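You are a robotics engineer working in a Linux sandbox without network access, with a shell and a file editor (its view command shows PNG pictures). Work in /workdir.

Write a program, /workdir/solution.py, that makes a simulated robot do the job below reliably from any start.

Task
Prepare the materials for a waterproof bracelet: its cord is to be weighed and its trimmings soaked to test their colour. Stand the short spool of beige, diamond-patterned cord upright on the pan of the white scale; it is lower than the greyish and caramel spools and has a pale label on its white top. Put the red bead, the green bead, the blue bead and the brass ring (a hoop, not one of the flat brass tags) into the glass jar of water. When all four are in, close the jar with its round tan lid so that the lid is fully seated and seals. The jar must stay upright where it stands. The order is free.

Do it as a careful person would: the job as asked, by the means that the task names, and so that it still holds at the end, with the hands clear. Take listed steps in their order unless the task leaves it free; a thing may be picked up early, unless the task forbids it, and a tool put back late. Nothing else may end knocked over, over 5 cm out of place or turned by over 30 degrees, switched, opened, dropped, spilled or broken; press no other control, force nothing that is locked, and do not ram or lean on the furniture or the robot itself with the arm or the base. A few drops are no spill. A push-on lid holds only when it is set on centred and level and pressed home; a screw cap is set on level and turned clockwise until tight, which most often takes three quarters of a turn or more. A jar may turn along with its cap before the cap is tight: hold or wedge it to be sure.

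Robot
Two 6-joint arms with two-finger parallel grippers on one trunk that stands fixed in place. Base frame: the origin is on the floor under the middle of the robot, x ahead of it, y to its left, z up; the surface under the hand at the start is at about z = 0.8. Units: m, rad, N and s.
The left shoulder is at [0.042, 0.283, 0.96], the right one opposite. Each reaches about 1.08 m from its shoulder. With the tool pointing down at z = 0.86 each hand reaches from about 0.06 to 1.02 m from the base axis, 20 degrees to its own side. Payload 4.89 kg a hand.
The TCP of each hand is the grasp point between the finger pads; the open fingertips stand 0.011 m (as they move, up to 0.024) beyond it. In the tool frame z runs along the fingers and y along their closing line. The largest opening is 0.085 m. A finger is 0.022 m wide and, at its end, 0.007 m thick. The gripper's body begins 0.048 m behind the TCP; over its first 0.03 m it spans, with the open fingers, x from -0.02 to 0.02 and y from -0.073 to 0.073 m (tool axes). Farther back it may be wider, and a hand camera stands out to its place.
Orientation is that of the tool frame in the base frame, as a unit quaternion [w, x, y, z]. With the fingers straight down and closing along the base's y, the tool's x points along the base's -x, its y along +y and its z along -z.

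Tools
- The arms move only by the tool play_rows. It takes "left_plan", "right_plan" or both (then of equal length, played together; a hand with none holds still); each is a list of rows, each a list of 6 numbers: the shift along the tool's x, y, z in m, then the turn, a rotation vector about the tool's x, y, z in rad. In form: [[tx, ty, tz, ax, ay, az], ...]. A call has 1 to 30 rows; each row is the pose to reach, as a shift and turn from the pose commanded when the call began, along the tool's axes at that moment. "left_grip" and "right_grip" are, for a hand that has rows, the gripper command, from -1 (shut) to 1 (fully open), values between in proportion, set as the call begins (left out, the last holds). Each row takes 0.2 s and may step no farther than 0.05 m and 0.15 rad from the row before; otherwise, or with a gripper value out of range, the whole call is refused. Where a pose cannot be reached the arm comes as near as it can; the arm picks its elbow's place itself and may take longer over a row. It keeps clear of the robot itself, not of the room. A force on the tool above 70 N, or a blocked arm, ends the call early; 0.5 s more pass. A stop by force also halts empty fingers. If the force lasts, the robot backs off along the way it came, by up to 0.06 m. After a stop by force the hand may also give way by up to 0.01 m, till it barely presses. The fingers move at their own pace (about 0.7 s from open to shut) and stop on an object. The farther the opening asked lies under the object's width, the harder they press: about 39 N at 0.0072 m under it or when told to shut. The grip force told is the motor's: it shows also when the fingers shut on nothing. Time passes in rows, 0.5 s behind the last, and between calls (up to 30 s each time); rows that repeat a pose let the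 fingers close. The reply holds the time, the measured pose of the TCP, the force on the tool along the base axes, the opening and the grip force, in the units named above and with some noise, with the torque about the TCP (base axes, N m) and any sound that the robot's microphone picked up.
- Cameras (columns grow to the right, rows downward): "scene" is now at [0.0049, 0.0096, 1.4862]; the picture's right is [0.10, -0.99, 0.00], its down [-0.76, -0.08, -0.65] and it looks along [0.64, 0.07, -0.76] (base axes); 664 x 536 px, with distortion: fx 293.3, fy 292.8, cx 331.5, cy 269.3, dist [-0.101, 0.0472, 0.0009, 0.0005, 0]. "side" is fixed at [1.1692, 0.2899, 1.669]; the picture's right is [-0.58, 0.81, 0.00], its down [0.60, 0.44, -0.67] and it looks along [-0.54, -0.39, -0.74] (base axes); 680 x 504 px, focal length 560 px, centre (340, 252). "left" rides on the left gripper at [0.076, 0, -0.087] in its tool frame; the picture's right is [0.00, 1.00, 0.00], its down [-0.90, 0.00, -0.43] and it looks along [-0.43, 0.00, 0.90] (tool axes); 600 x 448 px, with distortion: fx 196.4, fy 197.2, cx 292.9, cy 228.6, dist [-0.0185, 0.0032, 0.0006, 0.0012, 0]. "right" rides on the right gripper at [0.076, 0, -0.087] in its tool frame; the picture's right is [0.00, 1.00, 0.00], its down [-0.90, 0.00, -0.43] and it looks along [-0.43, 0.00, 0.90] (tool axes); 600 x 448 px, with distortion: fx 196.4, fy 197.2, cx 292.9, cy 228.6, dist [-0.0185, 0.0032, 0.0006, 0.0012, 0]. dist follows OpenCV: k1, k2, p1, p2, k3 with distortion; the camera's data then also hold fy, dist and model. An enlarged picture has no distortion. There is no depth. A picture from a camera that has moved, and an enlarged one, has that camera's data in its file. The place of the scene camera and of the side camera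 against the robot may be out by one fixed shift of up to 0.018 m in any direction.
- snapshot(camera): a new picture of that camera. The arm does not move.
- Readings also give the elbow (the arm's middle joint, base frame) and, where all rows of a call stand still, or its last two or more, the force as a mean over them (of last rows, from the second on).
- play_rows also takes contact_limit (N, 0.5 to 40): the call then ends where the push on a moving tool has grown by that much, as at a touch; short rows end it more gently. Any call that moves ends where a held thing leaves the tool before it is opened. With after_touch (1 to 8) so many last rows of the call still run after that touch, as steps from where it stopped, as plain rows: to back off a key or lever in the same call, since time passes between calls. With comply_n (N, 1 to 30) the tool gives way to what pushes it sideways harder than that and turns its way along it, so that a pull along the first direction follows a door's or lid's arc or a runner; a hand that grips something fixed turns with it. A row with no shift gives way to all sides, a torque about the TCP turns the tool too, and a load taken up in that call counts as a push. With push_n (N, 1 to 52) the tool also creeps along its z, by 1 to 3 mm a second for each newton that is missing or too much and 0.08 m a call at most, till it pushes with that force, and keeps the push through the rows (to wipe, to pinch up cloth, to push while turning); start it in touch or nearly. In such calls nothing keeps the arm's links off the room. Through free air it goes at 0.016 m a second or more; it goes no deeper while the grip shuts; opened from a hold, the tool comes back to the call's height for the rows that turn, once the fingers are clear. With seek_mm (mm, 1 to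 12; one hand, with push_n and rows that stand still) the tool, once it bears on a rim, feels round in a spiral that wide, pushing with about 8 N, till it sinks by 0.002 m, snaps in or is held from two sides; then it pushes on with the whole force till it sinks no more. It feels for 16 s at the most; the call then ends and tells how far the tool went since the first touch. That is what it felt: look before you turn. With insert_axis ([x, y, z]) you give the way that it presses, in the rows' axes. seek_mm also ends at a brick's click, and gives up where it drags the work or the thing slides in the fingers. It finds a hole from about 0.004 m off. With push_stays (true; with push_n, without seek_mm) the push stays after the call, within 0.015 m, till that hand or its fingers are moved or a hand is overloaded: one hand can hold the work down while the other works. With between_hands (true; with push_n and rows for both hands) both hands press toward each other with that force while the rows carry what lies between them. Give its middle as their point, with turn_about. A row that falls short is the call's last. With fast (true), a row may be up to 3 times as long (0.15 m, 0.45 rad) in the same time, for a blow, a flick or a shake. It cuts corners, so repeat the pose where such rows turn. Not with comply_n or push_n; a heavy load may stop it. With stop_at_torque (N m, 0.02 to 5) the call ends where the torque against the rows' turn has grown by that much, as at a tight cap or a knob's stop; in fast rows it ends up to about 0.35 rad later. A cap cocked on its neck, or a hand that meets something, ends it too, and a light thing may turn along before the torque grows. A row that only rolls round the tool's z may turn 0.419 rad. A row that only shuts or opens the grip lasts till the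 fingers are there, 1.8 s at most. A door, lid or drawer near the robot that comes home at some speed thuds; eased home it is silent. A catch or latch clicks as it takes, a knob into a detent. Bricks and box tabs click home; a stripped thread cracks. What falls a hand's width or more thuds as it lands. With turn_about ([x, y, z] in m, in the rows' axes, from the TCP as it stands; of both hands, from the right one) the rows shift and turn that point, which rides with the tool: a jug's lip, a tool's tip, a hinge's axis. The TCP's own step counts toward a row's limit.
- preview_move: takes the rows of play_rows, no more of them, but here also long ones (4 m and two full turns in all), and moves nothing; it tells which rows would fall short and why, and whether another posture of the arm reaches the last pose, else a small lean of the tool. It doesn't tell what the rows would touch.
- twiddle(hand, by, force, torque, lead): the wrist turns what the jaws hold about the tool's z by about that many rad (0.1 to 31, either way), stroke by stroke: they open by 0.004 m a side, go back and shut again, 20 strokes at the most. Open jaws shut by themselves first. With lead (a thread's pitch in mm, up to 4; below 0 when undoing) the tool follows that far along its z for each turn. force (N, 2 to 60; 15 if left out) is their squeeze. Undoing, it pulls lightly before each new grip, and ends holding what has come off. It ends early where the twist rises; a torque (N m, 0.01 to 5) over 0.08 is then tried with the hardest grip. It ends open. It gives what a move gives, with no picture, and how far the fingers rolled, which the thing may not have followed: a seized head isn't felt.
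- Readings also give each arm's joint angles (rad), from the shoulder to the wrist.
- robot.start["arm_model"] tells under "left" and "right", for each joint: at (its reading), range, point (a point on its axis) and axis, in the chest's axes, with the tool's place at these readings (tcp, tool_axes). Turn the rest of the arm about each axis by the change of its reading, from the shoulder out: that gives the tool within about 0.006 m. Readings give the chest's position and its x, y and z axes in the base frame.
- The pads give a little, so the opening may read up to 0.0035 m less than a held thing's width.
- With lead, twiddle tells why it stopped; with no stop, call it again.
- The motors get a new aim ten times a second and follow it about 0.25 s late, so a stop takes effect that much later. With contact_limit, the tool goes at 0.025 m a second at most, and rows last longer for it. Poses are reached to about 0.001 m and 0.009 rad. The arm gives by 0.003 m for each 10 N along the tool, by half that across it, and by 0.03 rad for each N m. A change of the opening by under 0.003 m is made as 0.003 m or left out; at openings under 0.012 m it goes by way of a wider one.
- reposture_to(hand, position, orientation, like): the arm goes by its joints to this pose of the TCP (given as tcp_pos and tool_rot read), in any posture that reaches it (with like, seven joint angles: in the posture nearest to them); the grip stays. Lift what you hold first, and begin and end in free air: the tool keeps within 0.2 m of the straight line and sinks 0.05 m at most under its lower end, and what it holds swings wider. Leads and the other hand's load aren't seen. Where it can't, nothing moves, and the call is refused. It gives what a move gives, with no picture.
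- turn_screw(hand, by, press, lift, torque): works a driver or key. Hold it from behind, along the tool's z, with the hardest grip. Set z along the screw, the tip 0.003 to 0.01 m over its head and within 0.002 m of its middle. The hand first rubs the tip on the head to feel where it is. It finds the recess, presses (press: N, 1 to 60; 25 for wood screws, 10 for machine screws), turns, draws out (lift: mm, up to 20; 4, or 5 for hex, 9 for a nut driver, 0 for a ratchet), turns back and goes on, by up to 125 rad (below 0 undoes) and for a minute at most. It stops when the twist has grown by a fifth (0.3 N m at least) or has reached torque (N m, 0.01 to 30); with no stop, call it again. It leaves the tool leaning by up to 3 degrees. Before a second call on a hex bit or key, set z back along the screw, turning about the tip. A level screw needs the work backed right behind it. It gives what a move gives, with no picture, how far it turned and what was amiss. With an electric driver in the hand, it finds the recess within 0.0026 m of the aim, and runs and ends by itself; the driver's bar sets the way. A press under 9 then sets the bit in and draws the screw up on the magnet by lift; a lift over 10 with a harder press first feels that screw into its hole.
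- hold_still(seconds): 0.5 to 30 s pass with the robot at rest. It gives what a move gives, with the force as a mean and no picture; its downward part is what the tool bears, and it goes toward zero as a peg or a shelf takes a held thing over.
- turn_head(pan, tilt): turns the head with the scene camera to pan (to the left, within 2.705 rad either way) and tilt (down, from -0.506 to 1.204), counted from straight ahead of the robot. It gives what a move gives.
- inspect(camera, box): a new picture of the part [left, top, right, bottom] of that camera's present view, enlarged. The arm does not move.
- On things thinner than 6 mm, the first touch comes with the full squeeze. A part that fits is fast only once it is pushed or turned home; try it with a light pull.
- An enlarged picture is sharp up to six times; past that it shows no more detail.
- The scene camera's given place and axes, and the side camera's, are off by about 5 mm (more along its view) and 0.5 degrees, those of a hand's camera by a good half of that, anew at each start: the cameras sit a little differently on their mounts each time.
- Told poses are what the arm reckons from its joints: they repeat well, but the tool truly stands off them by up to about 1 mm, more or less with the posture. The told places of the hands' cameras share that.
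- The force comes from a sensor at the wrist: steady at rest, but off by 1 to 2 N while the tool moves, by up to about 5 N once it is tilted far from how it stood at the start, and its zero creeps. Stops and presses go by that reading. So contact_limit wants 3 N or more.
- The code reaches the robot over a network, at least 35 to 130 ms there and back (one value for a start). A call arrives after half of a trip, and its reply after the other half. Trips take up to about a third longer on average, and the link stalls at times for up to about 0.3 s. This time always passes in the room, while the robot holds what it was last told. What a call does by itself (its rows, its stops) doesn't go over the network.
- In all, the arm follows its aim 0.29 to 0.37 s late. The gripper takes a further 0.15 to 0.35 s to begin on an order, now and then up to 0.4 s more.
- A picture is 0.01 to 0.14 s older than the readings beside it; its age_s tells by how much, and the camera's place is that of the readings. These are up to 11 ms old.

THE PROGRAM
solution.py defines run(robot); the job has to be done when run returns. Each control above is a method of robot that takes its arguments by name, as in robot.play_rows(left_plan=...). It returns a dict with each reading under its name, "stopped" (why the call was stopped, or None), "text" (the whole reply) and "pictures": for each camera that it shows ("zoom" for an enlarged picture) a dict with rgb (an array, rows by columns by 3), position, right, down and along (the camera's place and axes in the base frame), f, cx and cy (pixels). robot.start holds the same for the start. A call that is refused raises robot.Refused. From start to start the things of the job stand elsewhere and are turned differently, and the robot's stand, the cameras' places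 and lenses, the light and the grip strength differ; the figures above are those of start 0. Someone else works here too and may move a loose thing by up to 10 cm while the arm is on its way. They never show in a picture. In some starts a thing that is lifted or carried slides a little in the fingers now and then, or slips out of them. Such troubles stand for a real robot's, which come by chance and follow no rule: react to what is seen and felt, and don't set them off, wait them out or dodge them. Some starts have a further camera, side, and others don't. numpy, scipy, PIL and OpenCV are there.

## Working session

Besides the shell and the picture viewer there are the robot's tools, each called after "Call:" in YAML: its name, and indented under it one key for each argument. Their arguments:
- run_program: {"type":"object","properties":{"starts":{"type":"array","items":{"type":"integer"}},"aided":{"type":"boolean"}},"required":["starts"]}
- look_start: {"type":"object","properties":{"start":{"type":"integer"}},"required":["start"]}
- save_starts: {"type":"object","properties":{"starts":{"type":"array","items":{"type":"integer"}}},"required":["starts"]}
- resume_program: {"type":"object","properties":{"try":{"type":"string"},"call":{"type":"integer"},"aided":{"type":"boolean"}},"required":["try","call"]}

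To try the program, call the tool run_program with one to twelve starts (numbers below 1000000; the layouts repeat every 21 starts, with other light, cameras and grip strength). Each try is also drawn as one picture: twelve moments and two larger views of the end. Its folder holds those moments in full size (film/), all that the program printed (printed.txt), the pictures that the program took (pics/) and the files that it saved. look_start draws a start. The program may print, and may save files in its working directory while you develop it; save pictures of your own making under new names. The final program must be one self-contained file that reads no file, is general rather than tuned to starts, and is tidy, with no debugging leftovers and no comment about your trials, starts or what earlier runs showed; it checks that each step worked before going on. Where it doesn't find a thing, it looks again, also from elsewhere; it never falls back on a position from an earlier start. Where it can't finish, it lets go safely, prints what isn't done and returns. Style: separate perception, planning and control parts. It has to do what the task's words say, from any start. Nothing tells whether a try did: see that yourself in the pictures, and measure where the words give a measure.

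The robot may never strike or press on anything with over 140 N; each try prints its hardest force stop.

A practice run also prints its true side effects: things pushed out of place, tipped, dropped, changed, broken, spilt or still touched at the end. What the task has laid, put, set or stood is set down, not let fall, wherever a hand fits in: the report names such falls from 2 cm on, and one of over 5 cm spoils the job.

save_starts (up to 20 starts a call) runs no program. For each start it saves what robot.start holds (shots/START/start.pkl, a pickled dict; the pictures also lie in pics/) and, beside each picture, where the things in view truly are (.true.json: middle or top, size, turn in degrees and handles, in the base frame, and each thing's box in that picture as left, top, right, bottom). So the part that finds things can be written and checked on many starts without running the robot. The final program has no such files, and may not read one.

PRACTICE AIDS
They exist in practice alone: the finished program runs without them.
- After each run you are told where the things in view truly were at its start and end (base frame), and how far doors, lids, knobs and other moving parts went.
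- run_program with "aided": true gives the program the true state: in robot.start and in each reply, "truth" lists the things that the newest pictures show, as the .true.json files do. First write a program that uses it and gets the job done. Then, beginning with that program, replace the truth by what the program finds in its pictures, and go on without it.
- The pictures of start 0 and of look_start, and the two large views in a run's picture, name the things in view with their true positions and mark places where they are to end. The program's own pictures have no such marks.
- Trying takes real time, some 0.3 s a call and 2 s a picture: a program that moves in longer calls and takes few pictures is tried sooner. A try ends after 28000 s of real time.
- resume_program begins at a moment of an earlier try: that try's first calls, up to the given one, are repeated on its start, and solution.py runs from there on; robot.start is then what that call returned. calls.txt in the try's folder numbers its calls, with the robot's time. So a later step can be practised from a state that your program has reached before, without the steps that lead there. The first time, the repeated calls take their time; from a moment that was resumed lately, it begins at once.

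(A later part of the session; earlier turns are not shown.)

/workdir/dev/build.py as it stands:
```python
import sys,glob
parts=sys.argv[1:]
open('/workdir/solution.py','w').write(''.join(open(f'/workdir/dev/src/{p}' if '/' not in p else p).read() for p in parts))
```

Call:
run_program:
  starts: [127,129,132,136,138]
  aided: true

```text
start 127: the program ran to its end; ended at 282 s after 164 calls; force stops 0; side effects: spool beige diamond tipped; spool beige diamond was dropped, not set down; beige diamond cord spool was let fall 5 cm into its place; picture: runs/027_start127/film.png
truly, at the start (base frame, m): beige diamond cord spool middle [0.871, 0.109, 0.843], turned -81.0 degrees; scale pan top [0.829, -0.325, 0.844], turned -90.0 degrees; red bead middle [0.451, 0.333, 0.808], turned -95.0 degrees; glass storage jar middle [0.834, -0.045, 0.857], turned -12.0 degrees; green bead middle [0.671, 0.417, 0.808], turned 148.0 degrees; blue bead middle [0.648, -0.098, 0.808], turned 30.0 degrees; brass lead ring middle [0.518, -0.025, 0.802], turned -149.0 degrees; lid middle [0.55, -0.23, 0.813], turned -90.0 degrees; scale's ON key middle [0.713, -0.335, 0.838], slid to -0.0 (shut 0.0, open 0.004); pink camouflage cord spool middle [0.728, 0.168, 0.859], turned -63.0 degrees; scale's ZERO key middle [0.713, -0.363, 0.838], slid to -0.0 (shut 0.0, open 0.004); white cord spool middle [0.747, 0.316, 0.856], turned -90.0 degrees; scale's gram and metre key middle [0.713, -0.391, 0.838], slid to -0.0 (shut 0.0, open 0.004)
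truly, at the end (base frame, m): beige diamond cord spool middle [0.785, -0.144, 0.849], turned 2.0 degrees; scale pan top [0.828, -0.325, 0.844], turned -90.0 degrees; red bead middle [0.451, 0.333, 0.808], turned -95.0 degrees; glass storage jar middle [0.834, -0.045, 0.857], turned -12.0 degrees; green bead middle [0.671, 0.417, 0.808], turned 148.0 degrees; blue bead middle [0.648, -0.098, 0.808], turned 30.0 degrees; brass lead ring middle [0.518, -0.025, 0.802], turned -149.0 degrees; honey and cream cord spool middle [1.005, 0.465, 0.856], turned -51.0 degrees; burgundy cord spool middle [1.005, 0.329, 0.844], turned -61.0 degrees; fuchsia cord spool middle [0.891, 0.351, 0.843], turned -52.0 degrees; taupe cord spool middle [1.132, 0.404, 0.857], turned -61.0 degrees; neon red cord spool middle [0.945, 0.218, 0.856], turned -69.0 degrees; black and khaki diamond cord spool middle [1.134, 0.287, 0.855], turned -70.0 degrees; canary yellow cord spool middle [1.161, 0.521, 0.856], turned -54.0 degrees; white cord spool middle [0.747, 0.316, 0.856], turned -90.0 degrees; neon red cord end middle [0.944, 0.191, 0.805]
truly, parts that move: scale's ON key slides from 0 (shut) to 4 (open) mm: -0 at the start, -0 to -0 on the way, -0 at the end; scale's ZERO key slides from 0 (shut) to 4 (open) mm: -0 at the start, -0 to -0 on the way, -0 at the end; scale's gram and metre key slides from 0 (shut) to 4 (open) mm: -0 at the start, -0 to -0 on the way, -0 at the end; sealer's switch slides from 0 (shut) to 16 (open) mm: 0 at the start, 0 to 0 on the way, 0 at the end; sealer's wire guard turns from 0 (shut) to 105 (open) degrees: -0 at the start, -0 to -0 on the way, -0 at the end; scale pan slides from -2 (shut) to 8 (open) mm: -0 at the start, -0 to -0 on the way, -0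 at the end; jig's thumb screw turns from 0 (shut) to 90 (open) degrees: 0 at the start, 0 to 0 on the way, 0 at the end; jig's sliding post slides from 0 (shut) to 80 (open) mm: 0 at the start, 0 to 0 on the way, 0 at the end
s: injected
s: injected
s: injected
s: no arm can bring the spool to the pan
s: no arm can bring the spool to the pan
s: no arm can bring the spool to the pan
s: no arm can bring the spool to the pan
s: no arm can bring the spool to the pan
False

start 129: the program ran to its end; ended at 321 s after 192 calls; force stops 0; side effects: none; picture: runs/027_start129/film.png
truly, at the start (base frame, m): beige diamond cord spool middle [0.871, 0.059, 0.843], turned -81.0 degrees; scale pan top [0.828, -0.375, 0.844], turned -90.0 degrees; red bead middle [0.636, 0.158, 0.808], turned -76.0 degrees; glass storage jar middle [0.73, -0.135, 0.857], turned 110.0 degrees; green bead middle [0.476, 0.319, 0.808], turned -138.0 degrees; blue bead middle [0.391, 0.084, 0.808], turned 99.0 degrees; brass lead ring middle [0.405, -0.162, 0.802], turned -102.0 degrees; lid middle [0.55, -0.28, 0.813], turned -90.0 degrees; pink camouflage cord spool middle [0.728, 0.118, 0.859], turned -63.0 degrees
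truly, at the end (base frame, m): beige diamond cord spool middle [0.832, -0.375, 0.887], turned -73.0 degrees; scale pan top [0.828, -0.375, 0.844], turned -90.0 degrees; red bead middle [0.636, 0.158, 0.808], turned -76.0 degrees; glass storage jar middle [0.73, -0.135, 0.857], turned 110.0 degrees; green bead middle [0.476, 0.319, 0.808], turned -138.0 degrees; blue bead middle [0.391, 0.084, 0.808], turned 99.0 degrees; brass lead ring middle [0.405, -0.162, 0.802], turned -102.0 degrees; scale pan middle [0.828, -0.375, 0.841], slid to 0.0004 (shut -0.002, open 0.008); cord scale middle [0.795, -0.375, 0.815], turned -90.0 degrees; scale's ON key middle [0.713, -0.385, 0.838], slid to -0.0 (shut 0.0, open 0.004); scale's ZERO key middle [0.713, -0.413, 0.838], slid to -0.0 (shut 0.0, open 0.004); scale's gram and metre key middle [0.713, -0.441, 0.838], slid to -0.0 (shut 0.0, open 0.004); jig's thumb screw middle [1.005, -0.454, 0.858], turned to 0.0 degrees (shut 0.0, open 90.0); bracelet jig middle [1.005, -0.405, 0.831], turned -90.0 degrees; grey weighing dish middle [0.99, -0.18, 0.809], turned -90.0 degrees; jig's sliding post middle [1.006, -0.445, 0.829], slid to 0.0 (shut 0.0, open 0.08)
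truly, parts that move: sealer's switch slides from 0 (shut) to 16 (open) mm: 0 at the start, 0 to 0 on the way, 0 at the end; scale's gram and metre key slides from 0 (shut) to 4 (open) mm: -0 at the start, -0 to -0 on the way, -0 at the end; sealer's wire guard turns from 0 (shut) to 105 (open) degrees: -0 at the start, -0 to -0 on the way, -0 at the end; scale's ZERO key slides from 0 (shut) to 4 (open) mm: -0 at the start, -0 to -0 on the way, -0 at the end; scale's ON key slides from 0 (shut) to 4 (open) mm: -0 at the start, -0 to -0 on the way, -0 at the end; scale pan slides from -2 (shut) to 8 (open) mm: -0 at the start, -0 to 0.8 on the way, 0.4 at the end; jig's thumb screw turns from 0 (shut) to 90 (open) degrees: 0 at the start, 0 to 0 on the way, 0 at the end; jig's sliding post slides from 0 (shut) to 80 (open) mm: 0 at the start, 0 to 0 on the way, 0 at the end
s: injected
s: injected
s: injected
s: injected
True

start 132: the program ran to its end; ended at 214 s after 138 calls; force stops 0; side effects: spool beige diamond tipped; beige diamond cord spool was let fall 4 cm into its place; picture: runs/027_start132/film.png
truly, at the start (base frame, m): beige diamond cord spool middle [0.887, 0.14, 0.843], turned -82.0 degrees; scale pan top [0.828, -0.225, 0.844], turned -90.0 degrees; red bead middle [0.405, 0.05, 0.808], turned 55.0 degrees; glass storage jar middle [0.649, 0.101, 0.857], turned -116.0 degrees; green bead middle [0.556, 0.467, 0.808], turned -14.0 degrees; blue bead middle [0.487, 0.102, 0.808], turned -154.0 degrees; brass lead ring middle [0.484, 0.021, 0.802], turned 134.0 degrees; pink camouflage cord spool middle [0.728, 0.268, 0.859], turned -63.0 degrees; white cord spool middle [0.747, 0.416, 0.856], turned -90.0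 degrees; pink camouflage cord end middle [0.784, 0.272, 0.804]
truly, at the end (base frame, m): beige diamond cord spool middle [0.825, -0.066, 0.849], turned -180.0 degrees; scale pan top [0.828, -0.225, 0.844], turned -90.0 degrees; red bead middle [0.405, 0.05, 0.808], turned 55.0 degrees; glass storage jar middle [0.649, 0.101, 0.857], turned -116.0 degrees; green bead middle [0.556, 0.467, 0.808], turned -14.0 degrees; blue bead middle [0.487, 0.102, 0.808], turned -154.0 degrees; brass lead ring middle [0.484, 0.021, 0.802], turned 134.0 degrees; neon red cord spool middle [0.945, 0.318, 0.856], turned -69.0 degrees; burgundy cord spool middle [1.005, 0.429, 0.844], turned -61.0 degrees; neon yellow cord spool middle [1.067, 0.258, 0.857], turned -79.0 degrees; fuchsia cord spool middle [0.891, 0.451, 0.843], turned -52.0 degrees; neon red cord end middle [0.944, 0.29, 0.805]; black and khaki diamond cord spool middle [1.134, 0.386, 0.855], turned -70.0 degrees; caramel cord spool middle [1.018, 0.148, 0.857], turned -90.0 degrees; honey and cream cord spool middle [1.005, 0.564, 0.856], turned -51.0 degrees; taupe cord spool middle [1.132, 0.504, 0.857], turned -61.0 degrees
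truly, parts that move: press lever turns from 0 (shut) to 72 (open) degrees: -0 at the start, -0 to -0 on the way, -0 at the end; sealer's switch slides from 0 (shut) to 16 (open) mm: 0 at the start, 0 to 0 on the way, 0 at the end; press ram slides from -1 (shut) to 24 (open) mm: 0 at the start, 0 to 0 on the way, 0 at the end; sealer's wire guard turns from 0 (shut) to 105 (open) degrees: -0 at the start, -0 to -0 on the way, -0 at the end; scale's ON key slides from 0 (shut) to 4 (open) mm: -0 at the start, -0 to -0 on the way, -0 at the end; scale's ZERO key slides from 0 (shut) to 4 (open) mm: -0 at the start, -0 to -0 on the way, -0 at the end; scale's gram and metre key slides from 0 (shut) to 4 (open) mm: -0 at the start, -0 to -0 on the way, -0 at the end; scale pan slides from -2 (shut) to 8 (open) mm: -0 at the start, -0 to -0 on the way, -0 at the end
s: injected
s: injected
s: no arm can bring the spool to the pan
s: no arm can bring the spool to the pan
s: no arm can bring the spool to the pan
s: no arm can bring the spool to the pan
s: no arm can bring the spool to the pan
s: no arm can bring the spool to the pan
False

start 136: the program ran to its end; ended at 235 s after 154 calls; force stops 0; side effects: beige diamond cord spool was let fall 2 cm into its place; picture: runs/027_start136/film.png
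truly, at the start (base frame, m): beige diamond cord spool middle [0.822, 0.093, 0.843], turned -174.0 degrees; scale pan top [0.778, -0.275, 0.844], turned -90.0 degrees; red bead middle [0.337, -0.001, 0.808], turned 14.0 degrees; glass storage jar middle [0.527, 0.16, 0.857], turned -130.0 degrees; green bead middle [0.371, 0.227, 0.808], turned -168.0 degrees; blue bead middle [0.373, 0.155, 0.808], turned -106.0 degrees; brass lead ring middle [0.345, -0.156, 0.802], turned -83.0 degrees; lid middle [0.5, -0.18, 0.813], turned -90.0 degrees; scale's ON key middle [0.663, -0.285, 0.838], slid to -0.0 (shut 0.0, open 0.004); scale's ZERO key middle [0.663, -0.313, 0.838], slid to -0.0 (shut 0.0, open 0.004); pink camouflage cord spool middle [0.678, 0.218, 0.859], turned -63.0 degrees; scale's gram and metre key middle [0.663, -0.341, 0.838], slid to -0.0 (shut 0.0, open 0.004); white cord spool middle [0.697, 0.366, 0.856], turned -90.0 degrees; cord scale middle [0.745, -0.275, 0.815], turned -90.0 degrees; scale pan middle [0.778, -0.275, 0.841], slid to -0.0 (shut -0.002, open 0.008); pink camouflage cord end middle [0.734, 0.222, 0.804]
truly, at the end (base frame, m): beige diamond cord spool middle [0.808, -0.138, 0.857], turned -177.0 degrees; scale pan top [0.778, -0.275, 0.844], turned -90.0 degrees; red bead middle [0.337, -0.001, 0.808], turned 14.0 degrees; glass storage jar middle [0.527, 0.16, 0.857], turned -130.0 degrees; green bead middle [0.371, 0.227, 0.808], turned -168.0 degrees; blue bead middle [0.373, 0.155, 0.808], turned -106.0 degrees; brass lead ring middle [0.345, -0.156, 0.802], turned -83.0 degrees; neon red cord spool middle [0.895, 0.268, 0.856], turned -69.0 degrees; burgundy cord spool middle [0.955, 0.379, 0.844], turned -61.0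 degrees; fuchsia cord spool middle [0.841, 0.401, 0.843], turned -52.0 degrees; neon red cord end middle [0.894, 0.24, 0.805]; neon yellow cord spool middle [1.017, 0.208, 0.857], turned -79.0 degrees; black and khaki diamond cord spool middle [1.084, 0.336, 0.855], turned -70.0 degrees; honey and cream cord spool middle [0.955, 0.514, 0.856], turned -51.0 degrees; white cord spool middle [0.697, 0.366, 0.856], turned -90.0 degrees; taupe cord spool middle [1.082, 0.454, 0.857], turned -61.0 degrees
truly, parts that move: scale's ON key slides from 0 (shut) to 4 (open) mm: -0 at the start, -0 to -0 on the way, -0 at the end; scale's ZERO key slides from 0 (shut) to 4 (open) mm: -0 at the start, -0 to -0 on the way, -0 at the end; scale's gram and metre key slides from 0 (shut) to 4 (open) mm: -0 at the start, -0 to -0 on the way, -0 at the end; scale pan slides from -2 (shut) to 8 (open) mm: -0 at the start, -0 to -0 on the way, 0 at the end; sealer's switch slides from 0 (shut) to 16 (open) mm: 0 at the start, 0 to 0 on the way, 0 at the end; press lever turns from 0 (shut) to 72 (open) degrees: -0 at the start, -0 to -0 on the way, -0 at the end; sealer's wire guard turns from 0 (shut) to 105 (open) degrees: -0 at the start, -0 to -0 on the way, -0 at the end; press ram slides from -1 (shut) to 24 (open) mm: 0 at the start, 0 to 0 on the way, 0 at the end
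s: injected
s: injected
s: injected
s: no arm can bring the spool to the pan
s: no arm can bring the spool to the pan
s: no arm can bring the spool to the pan
s: no arm can bring the spool to the pan
s: no arm can bring the spool to the pan
False

start 138: the program ran to its end; ended at 173 s after 115 calls; force stops 0; side effects: none; picture: runs/027_start138/film.png
truly, at the start (base frame, m): beige diamond cord spool middle [0.971, 0.259, 0.843], turned -81.0 degrees; scale pan top [0.928, -0.175, 0.844], turned -90.0 degrees; red bead middle [0.785, 0.107, 0.808], turned 51.0 degrees; glass storage jar middle [0.896, 0.137, 0.857], turned 91.0 degrees; green bead middle [0.768, 0.488, 0.808], turned -50.0 degrees; blue bead middle [0.611, 0.185, 0.808], turned 159.0 degrees; brass lead ring middle [0.511, 0.093, 0.802], turned -53.0 degrees; pink camouflage cord spool middle [0.828, 0.318, 0.859], turned -63.0 degrees; white cord spool middle [0.847, 0.466, 0.856], turned -90.0 degrees; lid middle [0.65, -0.08, 0.813], turned -90.0 degrees
truly, at the end (base frame, m): beige diamond cord spool middle [1.004, 0.048, 0.853], turned -101.0 degrees; scale pan top [0.928, -0.175, 0.844], turned -90.0 degrees; red bead middle [0.785, 0.107, 0.808], turned 51.0 degrees; glass storage jar middle [0.896, 0.137, 0.857], turned 91.0 degrees; green bead middle [0.768, 0.488, 0.808], turned -50.0 degrees; blue bead middle [0.611, 0.185, 0.808], turned 159.0 degrees; brass lead ring middle [0.511, 0.093, 0.802], turned -53.0 degrees; fuchsia cord spool middle [0.991, 0.501, 0.843], turned -52.0 degrees; white cord spool middle [0.847, 0.466, 0.856], turned -90.0 degrees; honey and cream cord spool middle [1.105, 0.614, 0.856], turned -51.0 degrees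; burgundy cord spool middle [1.105, 0.479, 0.844], turned -61.0 degrees; neon red cord spool middle [1.045, 0.368, 0.856], turned -69.0 degrees; pink camouflage cord spool middle [0.828, 0.318, 0.859], turned -63.0 degrees; neon red cord end middle [1.044, 0.34, 0.805]; taupe cord spool middle [1.232, 0.554, 0.857], turned -61.0 degrees; pink camouflage cord end middle [0.884, 0.321, 0.804]
truly, parts that move: scale's ON key slides from 0 (shut) to 4 (open) mm: -0 at the start, -0 to -0 on the way, -0 at the end; scale's ZERO key slides from 0 (shut) to 4 (open) mm: -0 at the start, -0 to -0 on the way, -0 at the end; scale's gram and metre key slides from 0 (shut) to 4 (open) mm: -0 at the start, -0 to -0 on the way, -0 at the end; scale pan slides from -2 (shut) to 8 (open) mm: -0 at the start, -0 to -0 on the way, -0 at the end; sealer's wire guard turns from 0 (shut) to 105 (open) degrees: -0 at the start, -0 to -0 on the way, -0 at the end; sealer's switch slides from 0 (shut) to 16 (open) mm: 0 at the start, 0 to 0 on the way, 0 at the end; jig's thumb screw turns from 0 (shut) to 90 (open) degrees: 0 at the start, 0 to 0 on the way, 0 at the end; jig's sliding post slides from 0 (shut) to 80 (open) mm: 0 at the start, 0 to 0 on the way, 0 at the end
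s: injected
s: no arm can bring the spool to the pan
s: no arm can bring the spool to the pan
s: no arm can bring the spool to the pan
s: no arm can bring the spool to the pan
s: no arm can bring the spool to the pan
s: no arm can bring the spool to the pan
s: no arm can bring the spool to the pan
False
```

```bash
cd /workdir; ls; ls dev dev/src; wc -l dev/src/*; cat dev/mk.sh
```

```text
dev
pics
runs
shots
solution.py
start0
dev:
a.png
build.py
collect.py
common.py
data.py
ev_apart.py
ev_bead.py
ev_err.py
ev_hover.py
ev_map.py
ev_mid.py
ev_obs.py
ev_obs2.py
ev_obs3.py
ev_obs4.py
ev_plan.py
ev_plan2.py
ev_plan3.py
ev_plan4.py
ev_plan5.py
ev_plan6.py
ev_scene.py
ev_sp.py
ev_sp2.py
ev_sp3.py
exp1.py
exp2.py
exp3.py
exp4.py
explib.py
hand.py
inject.py
inject2.py
kin.py
lib0.py
list.txt
m_scene.png
m_side.png
mk.sh
mm.py
mont.py
search.py
src
src_v1
trace.py

dev/src:
00_head.py
10_geometry.py
20_camera.py
22_detect.py
24_recognise.py
30_planning.py
32_plans.py
40_control.py
50_scout.py
52_job.py
   44 dev/src/00_head.py
   84 dev/src/10_geometry.py
   37 dev/src/20_camera.py
  270 dev/src/22_detect.py
  111 dev/src/24_recognise.py
  144 dev/src/30_planning.py
  162 dev/src/32_plans.py
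  136 dev/src/40_control.py
  139 dev/src/50_scout.py
  316 dev/src/52_job.py
 1443 total
#!/bin/bash
cd /workdir/dev; python3 build.py $(cd src; ls [0-9]*.py) "$@" && python3 -c "
import ast,sys; ast.parse(open('/workdir/solution.py').read()); exec(open('/workdir/solution.py').read())" && wc -l /workdir/solution.py
```

```bash
cd /workdir/dev/src; cat 00_head* 10_geometry* 20_camera* 22_detect*
```

```text
"""Stand the beige spool on the scale, put three beads and a ring into the jar, close the jar.

Parts: geometry, perception (pictures to places), planning (places to poses),
control (poses to robot calls) and the job itself.  Units are m, rad and N, in the base frame.
"""
import collections
import copy
import itertools

import cv2
import numpy as np
from scipy import interpolate, ndimage, optimize
from scipy.spatial.transform import Rotation

HANDS = ("left", "right")
SIDE = {"left": 1.0, "right": -1.0}
UP = np.array([0.0, 0.0, 1.0])

SPOOL, SCALE, JAR, LID, RING = "beige spool", "scale", "jar", "lid", "brass ring"
BEADS = ("red bead", "green bead", "blue bead")

# Sizes of the things of the job; heights are those of their tops in the base frame.
TABLE = 0.8
BEAD_RADIUS, BEAD_HEIGHT = 0.010, 0.016
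RING_RADIUS, RING_HEIGHT = 0.0147, 0.004
JAR_RADIUS, JAR_RIM = 0.050, TABLE + 0.114
WATER_RADIUS, WATER_LEVEL = 0.0473, TABLE + 0.060
LID_RADIUS, LID_EDGE, LID_TOP = 0.0504, TABLE + 0.022, TABLE + 0.025
LID_RISE = 0.1055  # from lying on the table to being seated on the jar
SPOOL_RADIUS, FLANGE_HEIGHT = 0.049, 0.085
HUB_RADIUS, HUB_HEIGHT = 0.0165, 0.087
PAN_TOP, PAN_HALF = TABLE + 0.044, 0.074
KEY_SPACING, KEY_TO_PAN = 0.028, (0.115, 0.010)
TALL_SPOOL_TOP = TABLE + 0.113
RADIUS = {SPOOL: SPOOL_RADIUS, SCALE: 0.125, JAR: JAR_RADIUS, LID: LID_RADIUS, RING: RING_RADIUS,
          **dict.fromkeys(BEADS, BEAD_RADIUS)}

MAX_OPENING = 0.085
PAD_HALF_WIDTH, PAD_THICKNESS = 0.011, 0.007


class Trouble(Exception):
    """A step cannot be carried on."""


# ------------------------------------------------------------------------------------------------
# Geometry
#
# A pose is [x, y, z, roll, lean_x, lean_y]: the tool points down with its camera toward the robot,
# is rolled about the vertical and is then leaned, so that the fingers point toward `lean` by the
# length of that vector.
# ------------------------------------------------------------------------------------------------

POINTING_DOWN = np.diag([-1.0, 1.0, -1.0])


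def heading(angle):
    """The level unit vector (x, y) at this angle."""
    return np.stack([np.cos(angle), np.sin(angle)], -1)


def bearing(vector):
    return np.arctan2(vector[..., 1], vector[..., 0])


def distance(a, b):
    """The level distance between places."""
    return np.linalg.norm(np.asarray(a)[..., :2] - np.asarray(b)[..., :2], axis=-1)


def at_height(place, z):
    """A copy of a place or a pose, at another height."""
    return np.r_[place[:2], z, place[3:]]


def shifted(pose, shift):
    pose = np.array(pose, float)
    pose[..., :3] += shift
    return pose


def turns(vectors):
    """Rotation matrices for an array of rotation vectors."""
    matrices = Rotation.from_rotvec(np.reshape(vectors, (-1, 3))).as_matrix()
    return matrices.reshape(np.shape(vectors)[:-1] + (3, 3))


def tool_axes(pose):
    """The tool's axes (columns) for one pose or an array of poses."""
    pose = np.asarray(pose, float)
    lean = np.stack([pose[..., 5], -pose[..., 4], np.zeros(pose.shape[:-1])], -1)
    return turns(lean) @ turns(pose[..., 3:4] * UP) @ POINTING_DOWN


def pose_from_axes(position, axes):
    fingers = axes[:, 2]
    lean = heading(bearing(fingers)) * np.arccos(np.clip(-fingers[2], -1, 1))
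    upright = turns([-lean[1], lean[0], 0.0]) @ axes
    return np.r_[position, bearing(-upright[:, 0]), lean]


def pose_with(point, place, roll, tilt=0.0):
    """The pose that brings a point of the tool to a place.

    The tool is tilted about its closing line; a positive tilt raises the camera.
    """
    pose = np.r_[0.0, 0.0, 0.0, roll, -tilt * heading(roll)]
    return shifted(pose, np.asarray(place) - tool_axes(pose) @ point)


def place_of(point, pose):
    """Where a point of the tool is at a pose."""
    return pose[:3] + tool_axes(pose) @ point


def placed(grip, place, angle):
    """A pose given about a thing's foot, once the thing stands at a place and is turned by an angle."""
    angle = np.asarray(angle, float)[..., None]
    turn = turns(angle * UP)
    position = place + turn @ grip[:3]
    attitude = np.concatenate([grip[3] + angle, turn[..., :2, :2] @ grip[4:]], -1)
    return np.concatenate([position, np.broadcast_to(attitude, position.shape)], -1)


def finger_reach(opening):
    """How far the fingertips stand beyond the TCP; the fingers swing on parallel links."""
    return np.sqrt(0.0575 ** 2 - (opening / 2 - 0.0055) ** 2) - 0.033


# ------------------------------------------------------------------------------------------------
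# Perception
#
# Pictures are redrawn as plans: views from straight above onto a level plane, at true scale, with
# colours as shares of the table's own.  Things are found in the plan at the height of their tops.
# ------------------------------------------------------------------------------------------------

class Camera:
    """A pinhole camera; its axes are the picture's right, down and the way it looks."""

    def __init__(self, picture):
        self.position = np.array(picture["position"], float)
        self.axes = np.array([picture[name] for name in ("right", "down", "along")], float).T
        self.focal = np.array([picture["f"], picture.get("fy", picture["f"])], float)
        self.middle = np.array([picture["cx"], picture["cy"]], float)
        self.radial = picture["dist"][:2] if picture.get("dist") is not None else (0.0, 0.0)
        self.size = np.array(picture["rgb"].shape[1::-1])

    def moved(self, turn, shift, about=np.zeros(3)):
        """This camera after a turn (a matrix) about a point and a shift."""
        camera = copy.copy(self)
        camera.position, camera.axes = about + turn @ (self.position - about) + shift, turn @ self.axes
        return camera

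    def pixels(self, points):
        seen = (np.asarray(points) - self.position) @ self.axes
        flat = seen[..., :2] / np.maximum(seen[..., 2:], 1e-3)
        square = np.minimum((flat ** 2).sum(-1, keepdims=True), 3.0)
        return self.middle + self.focal * flat * (1 + self.radial[0] * square + self.radial[1] * square ** 2)

    def box_around(self, centre, half):
        """The part of the picture that shows a level square, or None if it is out of view."""
        corners = self.pixels(centre + half * np.array([[1, 1, 0], [1, -1, 0], [-1, 1, 0], [-1, -1, 0]]))
        low, high = np.clip(corners.min(0), 0, self.size), np.clip(corners.max(0), 0, self.size)
        return [int(v) for v in (*low, *high)] if (high - low).min() > 20 else None


Circle = collections.namedtuple("Circle", "middle radius share edge")


class View:
    """Pictures taken from one place, with the cameras that took them."""

    def __init__(self, pictures, cameras):
        self.cameras, self.position = cameras, cameras[0].position
        self.images = [cv2.GaussianBlur(picture["rgb"].astype(np.float32), (0, 0), 0.7) for picture in pictures]
        pixels = np.concatenate([image[::4, ::4].reshape(-1, 3) for image in self.images]) + 1
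        pale = pixels[saturation(pixels) <= max(0.25, np.quantile(saturation(pixels), 0.2))]
        self.white = np.median(pale[pale.sum(1) >= np.quantile(pale.sum(1), 0.4)], axis=0)

    def colours(self, points):
        """The colours at a 2-D array of points; black where no picture shows them."""
        colours = np.zeros(points.shape, np.float32)
        margin = np.zeros(points.shape[:2])
        for image, camera in zip(self.images, self.cameras):
            pixels = camera.pixels(points)
            inside = np.minimum(pixels, camera.size - 1 - pixels).min(-1)
            taken = cv2.remap(image, (pixels - 0.5).astype(np.float32), None, cv2.INTER_LINEAR,
                              borderMode=cv2.BORDER_REPLICATE)
            colours[inside > margin] = taken[inside > margin]
            margin = np.maximum(margin, inside)
        return (colours + 1) / self.white

    def around(self, centre, radii, count=120):
        """The angles of so many spokes round a centre, and the colours [spoke, radius] on them."""
        angles = np.linspace(0, 2 * np.pi, count, endpoint=False)
        level = centre[:2] + heading(angles)[:, None] * np.asarray(radii)[:, None]
        return angles, self.colours(np.dstack([level, np.full(level.shape[:2], centre[2])]))

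    def slide(self, place, z):
        """The point at height z that this view shows at the same spot as the place."""
        return self.position + (place - self.position) * (z - self.position[2]) / (place[2] - self.position[2])


class Plan:
    """A view redrawn on the level plane at height z, within `half` of a centre."""

    def __init__(self, view, centre, half, z, cell):
        half = np.broadcast_to(half, 2)
        xs, ys = (np.arange(centre[i] - half[i], centre[i] + half[i], cell) for i in (0, 1))
        self.points = np.dstack([*np.meshgrid(xs, ys, indexing="ij"), np.full((len(xs), len(ys)), z)])
        self.colours, self.cell = view.colours(self.points), cell

    def band(self, inner, outer):
        """A kernel that averages between two radii, and the bearing of each of its cells."""
        steps = np.arange(-np.ceil(outer / self.cell), np.ceil(outer / self.cell) + 1) * self.cell
        x, y = np.meshgrid(steps, steps, indexing="ij")
        kernel = (np.hypot(x, y) >= inner) & (np.hypot(x, y) <= outer)
        return kernel / kernel.sum(), np.arctan2(y, x)

    def mean(self, values, inner, outer):
        """For each cell, the mean of the values between two radii round it."""
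        return cv2.filter2D(values.astype(np.float32), -1, self.band(inner, outer)[0])

    def circles(self, radius):
        """For each cell, how much of a circle round it runs along edges (1 is all of it)."""
        shade = cv2.GaussianBlur(np.log(self.colours.mean(-1) + 0.05), (0, 0), 0.8)
        slope = np.gradient(shade, axis=0) + 1j * np.gradient(shade, axis=1)
        grain = slope ** 2 / (abs(slope) ** 2 + 0.012 ** 2)
        kernel, angle = self.band(radius - 1.5 * self.cell, radius + 1.5 * self.cell)
        return (cv2.filter2D(grain.real.astype(np.float32), -1, kernel * np.cos(2 * angle))
                + cv2.filter2D(grain.imag.astype(np.float32), -1, kernel * np.sin(2 * angle)))

    def peaks(self, score, least, apart):
        """The places where a score is highest within `apart` and at least `least`, best first."""
        top = (score == ndimage.maximum_filter(score, int(2 * apart / self.cell))) & (score >= least)
        places = []
        for place in self.points[top][np.argsort(-score[top])]:
            if all(distance(place, other) > apart for other in places):
                places.append(place)
        return places

    def blobs(self, mask, least, most, roundness=0.45):
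        """The middles of the roundish patches of a mask whose area lies between two bounds."""
        mask = cv2.morphologyEx(mask.astype(np.uint8), cv2.MORPH_OPEN, np.ones((3, 3), np.uint8))
        places = []
        for outline in cv2.findContours(mask, cv2.RETR_EXTERNAL, cv2.CHAIN_APPROX_NONE)[0]:
            moments = cv2.moments(cv2.convexHull(outline))
            filled = moments["m00"] / (np.pi * cv2.minEnclosingCircle(outline)[1] ** 2)
            if least < moments["m00"] * self.cell ** 2 < most and filled > roundness:
                cells = np.array([moments["m01"], moments["m10"], 0.0]) / moments["m00"]
                places.append(self.points[0, 0] + cells * self.cell)
        return places


def saturation(colours):
    return 1 - colours.min(-1) / colours.max(-1)


def yellowness(colours):
    red, green, blue = np.moveaxis(colours, -1, 0)
    return (np.minimum(red, 1.15 * green) - blue) / (colours.max(-1) + 0.05)


def tealness(colours):
    return np.log(colours[..., 1:].min(-1) / colours[..., 0])


def is_yellow(colours, least=0.25):
    return (yellowness(colours) > least) & (colours[..., 0] > 0.95 * colours[..., 1])


def is_colour(colours, name):
    red, green, blue = np.moveaxis(colours + 0.02, -1, 0)
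    if name == "red":
        return (red > 1.8 * green) & (red > 1.8 * blue) & (green - blue < 0.12 * red)
    if name == "green":
        return (green > 1.4 * red) & (green > 1.2 * blue)
    return (blue > 1.7 * red) & (blue > 1.4 * green)


def is_bare(colours):
    """Whether colours could be those of the bare table, in light or shade."""
    return (saturation(colours) < 0.28) & (colours.mean(-1) > 0.3)


def round_edge(view, place, radius, reach, shade):
    """Fits a circle to where `shade` falls most steeply outward, within `reach` of a guess.

    Returns its middle, its radius, the share of the edge that agrees with it, and that edge.
    """
    for window in (reach, reach / 2.5):
        radii = np.arange(radius - window, radius + window, 0.0001)
        angles, colours = view.around(place, radii)
        fall = -ndimage.gaussian_filter1d(shade(colours), 3, axis=1, order=1, mode="nearest")
        edge = place[:2] + heading(angles) * radii[fall.argmax(1), None]
        circle = np.r_[place[:2], radius]
        for scale in (0.002, 0.0004):
            circle = optimize.least_squares(lambda c: distance(edge, c) - c[2], circle, loss="cauchy", f_scale=scale).x
        place, radius = np.r_[circle[:2], place[2]], circle[2]
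    agree = abs(distance(edge, place) - radius) < 0.0008
    return Circle(place, radius, agree.mean(), np.c_[edge, np.full(len(edge), place[2])])


def find_beads(view, centre, half, colour, z=TABLE + BEAD_HEIGHT / 2):
    """The places of beads of one colour that have bare table round them, the freest first."""
    cell, least, roundness = (0.001, 130e-6, 0.45) if np.max(half) > 0.1 else (0.0004, 165e-6, 0.6)
    plan, found = Plan(view, centre, half, z, cell), []
    for place in plan.blobs(is_colour(plan.colours, colour), least, 650e-6, roundness):
        bare = is_bare(view.around(place, np.arange(0.018, 0.06, 0.004))[1])
        if bare[:, :3].mean() > 0.5:
            found.append((bare.mean(), place))
    return [place for _, place in sorted(found, key=lambda item: -item[0])]


def find_rings(view, centre, half, z=TABLE + RING_HEIGHT / 2):
    """The places of brass hoops; a flat tag has no hole and does not count."""
    plan = Plan(view, centre, half, z, 0.001 if np.max(half) > 0.1 else 0.0004)
    brass = np.clip(yellowness(plan.colours) / 0.4, 0, 1)
    inner = RING_RADIUS - RING_HEIGHT
    beside = np.maximum(plan.mean(brass, 0, inner - 0.004), plan.mean(brass, RING_RADIUS + 0.003, RING_RADIUS + 0.008))
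    places = plan.peaks(plan.mean(brass, inner, RING_RADIUS) - beside, 0.3, 0.02)
    hoop = np.linspace(inner, RING_RADIUS, 5)
    return [place for place in places if is_yellow(view.around(place, hoop)[1], 0.2).any(1).mean() > 0.8]


def find_lids(view, centre, half, z=LID_EDGE):
    """The outlines of round tan discs of the lid's size."""
    plan = Plan(view, centre, half, z, 0.002)
    tan = is_yellow(plan.colours) & (plan.colours.max(-1) > 0.45)
    score = plan.mean(tan, 0, LID_RADIUS) - plan.mean(tan, LID_RADIUS + 0.002, LID_RADIUS + 0.02)
    return [round_edge(view, place, LID_RADIUS, 0.008, lambda colours: np.minimum(yellowness(colours), 0.3))
            for place in plan.peaks(score, 0.7, 0.05)]


def water_edge(view, place):
    """The outline of a water surface near a place."""
    return round_edge(view, at_height(place, WATER_LEVEL), WATER_RADIUS, 0.005,
                      lambda colours: -np.log(colours[..., 0]))


def shows_jar_at(view, place):
    """Whether the water's edge, which the fingers may hide in part, runs round a place."""
    edge = water_edge(view, place)
    return edge.share > 0.4 and distance(edge.middle, place) < 0.005 and abs(edge.radius - WATER_RADIUS) < 0.004


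def find_jars(view, centre, half):
    """The water's edge in jars, the best first; the surface is a faintly teal disc with a dark border."""
    plan = Plan(view, centre, half, WATER_LEVEL, 0.002)
    bare, light = is_bare(plan.colours), plan.colours.max(-1)

    def tint(inner, outer):
        return plan.mean(tealness(plan.colours) * bare, inner, outer) / (plan.mean(bare, inner, outer) + 0.01)
    teal = np.clip((tint(0, WATER_RADIUS) - tint(JAR_RADIUS + 0.002, JAR_RADIUS + 0.015)) / 0.06, 0, 1)
    hub = plan.mean(light < 0.45 * plan.mean(light, 0, WATER_RADIUS), 0, HUB_RADIUS) > 0.12
    clear = (plan.mean(bare, 0, WATER_RADIUS) > 0.7) & ~hub
    edges = [water_edge(view, place) for place in plan.peaks(plan.circles(WATER_RADIUS) * teal * clear, 0.2, 0.06)[:8]]
    edges = [edge for edge in edges if abs(edge.radius - WATER_RADIUS) < 0.003 and edge.share > 0.5]
    return sorted(edges, key=lambda edge: -edge.share)


def find_spool_tops(view, centre, half, z):
    """The outlines of white discs with a dark hub."""
    plan = Plan(view, centre, half, z, 0.002)
    light = np.log(plan.colours.mean(-1) + 0.05)
    flange = HUB_RADIUS + 0.008, SPOOL_RADIUS - 0.008
    white = plan.mean(is_bare(plan.colours), *flange) > 0.9
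    hub = plan.mean(light, *flange) - plan.mean(light, 0, HUB_RADIUS - 0.004) > 0.35
    circles = np.max([plan.circles(SPOOL_RADIUS + more) for more in (-0.003, 0, 0.003)], axis=0)

    def whiteness(colours):
        return np.minimum(colours.min(-1) / np.median(colours[:, 0].min(-1)), 1.1)
    return [round_edge(view, place, SPOOL_RADIUS, 0.007, whiteness)
            for place in plan.peaks(circles * (white & hub), 0.3, 0.06)]


def has_bare_bore(view, place):
    """Whether a white disc is dark in its very middle."""
    light = view.around(place, [0.0, 0.004, 0.008, 0.034], 24)[1].mean(-1)
    return np.mean(light[:, :3] < 0.55 * np.median(light[:, 3])) > 0.5


def label_share(view, place):
    """How much of a spool's dark hub is covered by a pale label."""
    light = view.around(place, [HUB_RADIUS - 0.002, HUB_RADIUS + 0.02])[1].mean(-1)
    return np.mean(light[:, 0] > 0.6 * np.median(light[:, 1]))


def beige_share(view, place):
    """How much of the side of a spool that faces the camera is beige."""
    around = place[:2] + 0.036 * heading(bearing(view.position - place) + np.linspace(-1, 1, 21))
    points = [[[x, y, z] for x, y in around] for z in place[2] - np.linspace(0.03, 0.07, 9)]
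    colours = view.colours(np.array(points))
    red, green, blue = np.moveaxis(colours, -1, 0)
    return np.mean((red > green) & (green - blue > 0.4 * (red - green)) & (abs(saturation(colours) - 0.42) < 0.22))


def notch_bearing(view, place):
    """The bearing of one of the six notches round a spool's bore."""
    angles, colours = view.around(place, np.arange(0.0085, 0.0115, 0.0005), 180)
    light = colours.mean((1, 2))
    dips = ndimage.grey_closing(light, 24, mode="wrap") - light
    return np.angle(np.sum(dips * np.exp(6j * angles))) / 6


def find_scales(view, centre, half):
    """The pan's middle and the bearing of the scale's back, from its green and yellow keys."""
    plan = Plan(view, centre, half, PAN_TOP - 0.002, 0.001)
    greens = plan.blobs(is_colour(plan.colours, "green"), 90e-6, 450e-6)
    yellows = plan.blobs(is_yellow(plan.colours, 0.4), 90e-6, 450e-6)
    scales = []
    for green, yellow in itertools.product(greens, yellows):
        if abs(distance(green, yellow) - KEY_SPACING) < 0.004:
            back = bearing(green - yellow) - np.pi / 2
            pan = green[:2] + KEY_TO_PAN[0] * heading(back) + KEY_TO_PAN[1] * heading(back + np.pi / 2)
            scales.append((np.r_[pan, PAN_TOP], back))
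    return scales


def fit_mount(sightings):
    """How a hand camera truly sits, from its sightings (pose, eye, outline) of the resting lid.

    Returns the shift and the turn to add to the told camera, in the tool frame, and the misfit.
    """
    def misses(guess):
        found = [guess[:3] * 0.07, guess[3:6] * 0.05]
        for pose, eye, outline in sightings:
            axes = tool_axes(pose)
            rays, true_eye = (outline - eye) @ turns(axes @ guess[3:6]).T, eye + axes @ guess[:3]
            hits = true_eye + rays * (LID_EDGE - true_eye[2]) / rays[:, 2:]
            found.append((distance(hits, guess[6:]) - LID_RADIUS) / 3)
        return np.concatenate(found)
    guess = np.r_[np.zeros(6), sightings[0][2].mean(0)[:2]]
    fit = optimize.least_squares(misses, guess, loss="soft_l1", f_scale=0.0003, x_scale=0.001)
    return fit.x[:3], fit.x[3:6], 3 * np.sqrt(np.mean(fit.fun[6:] ** 2))
```

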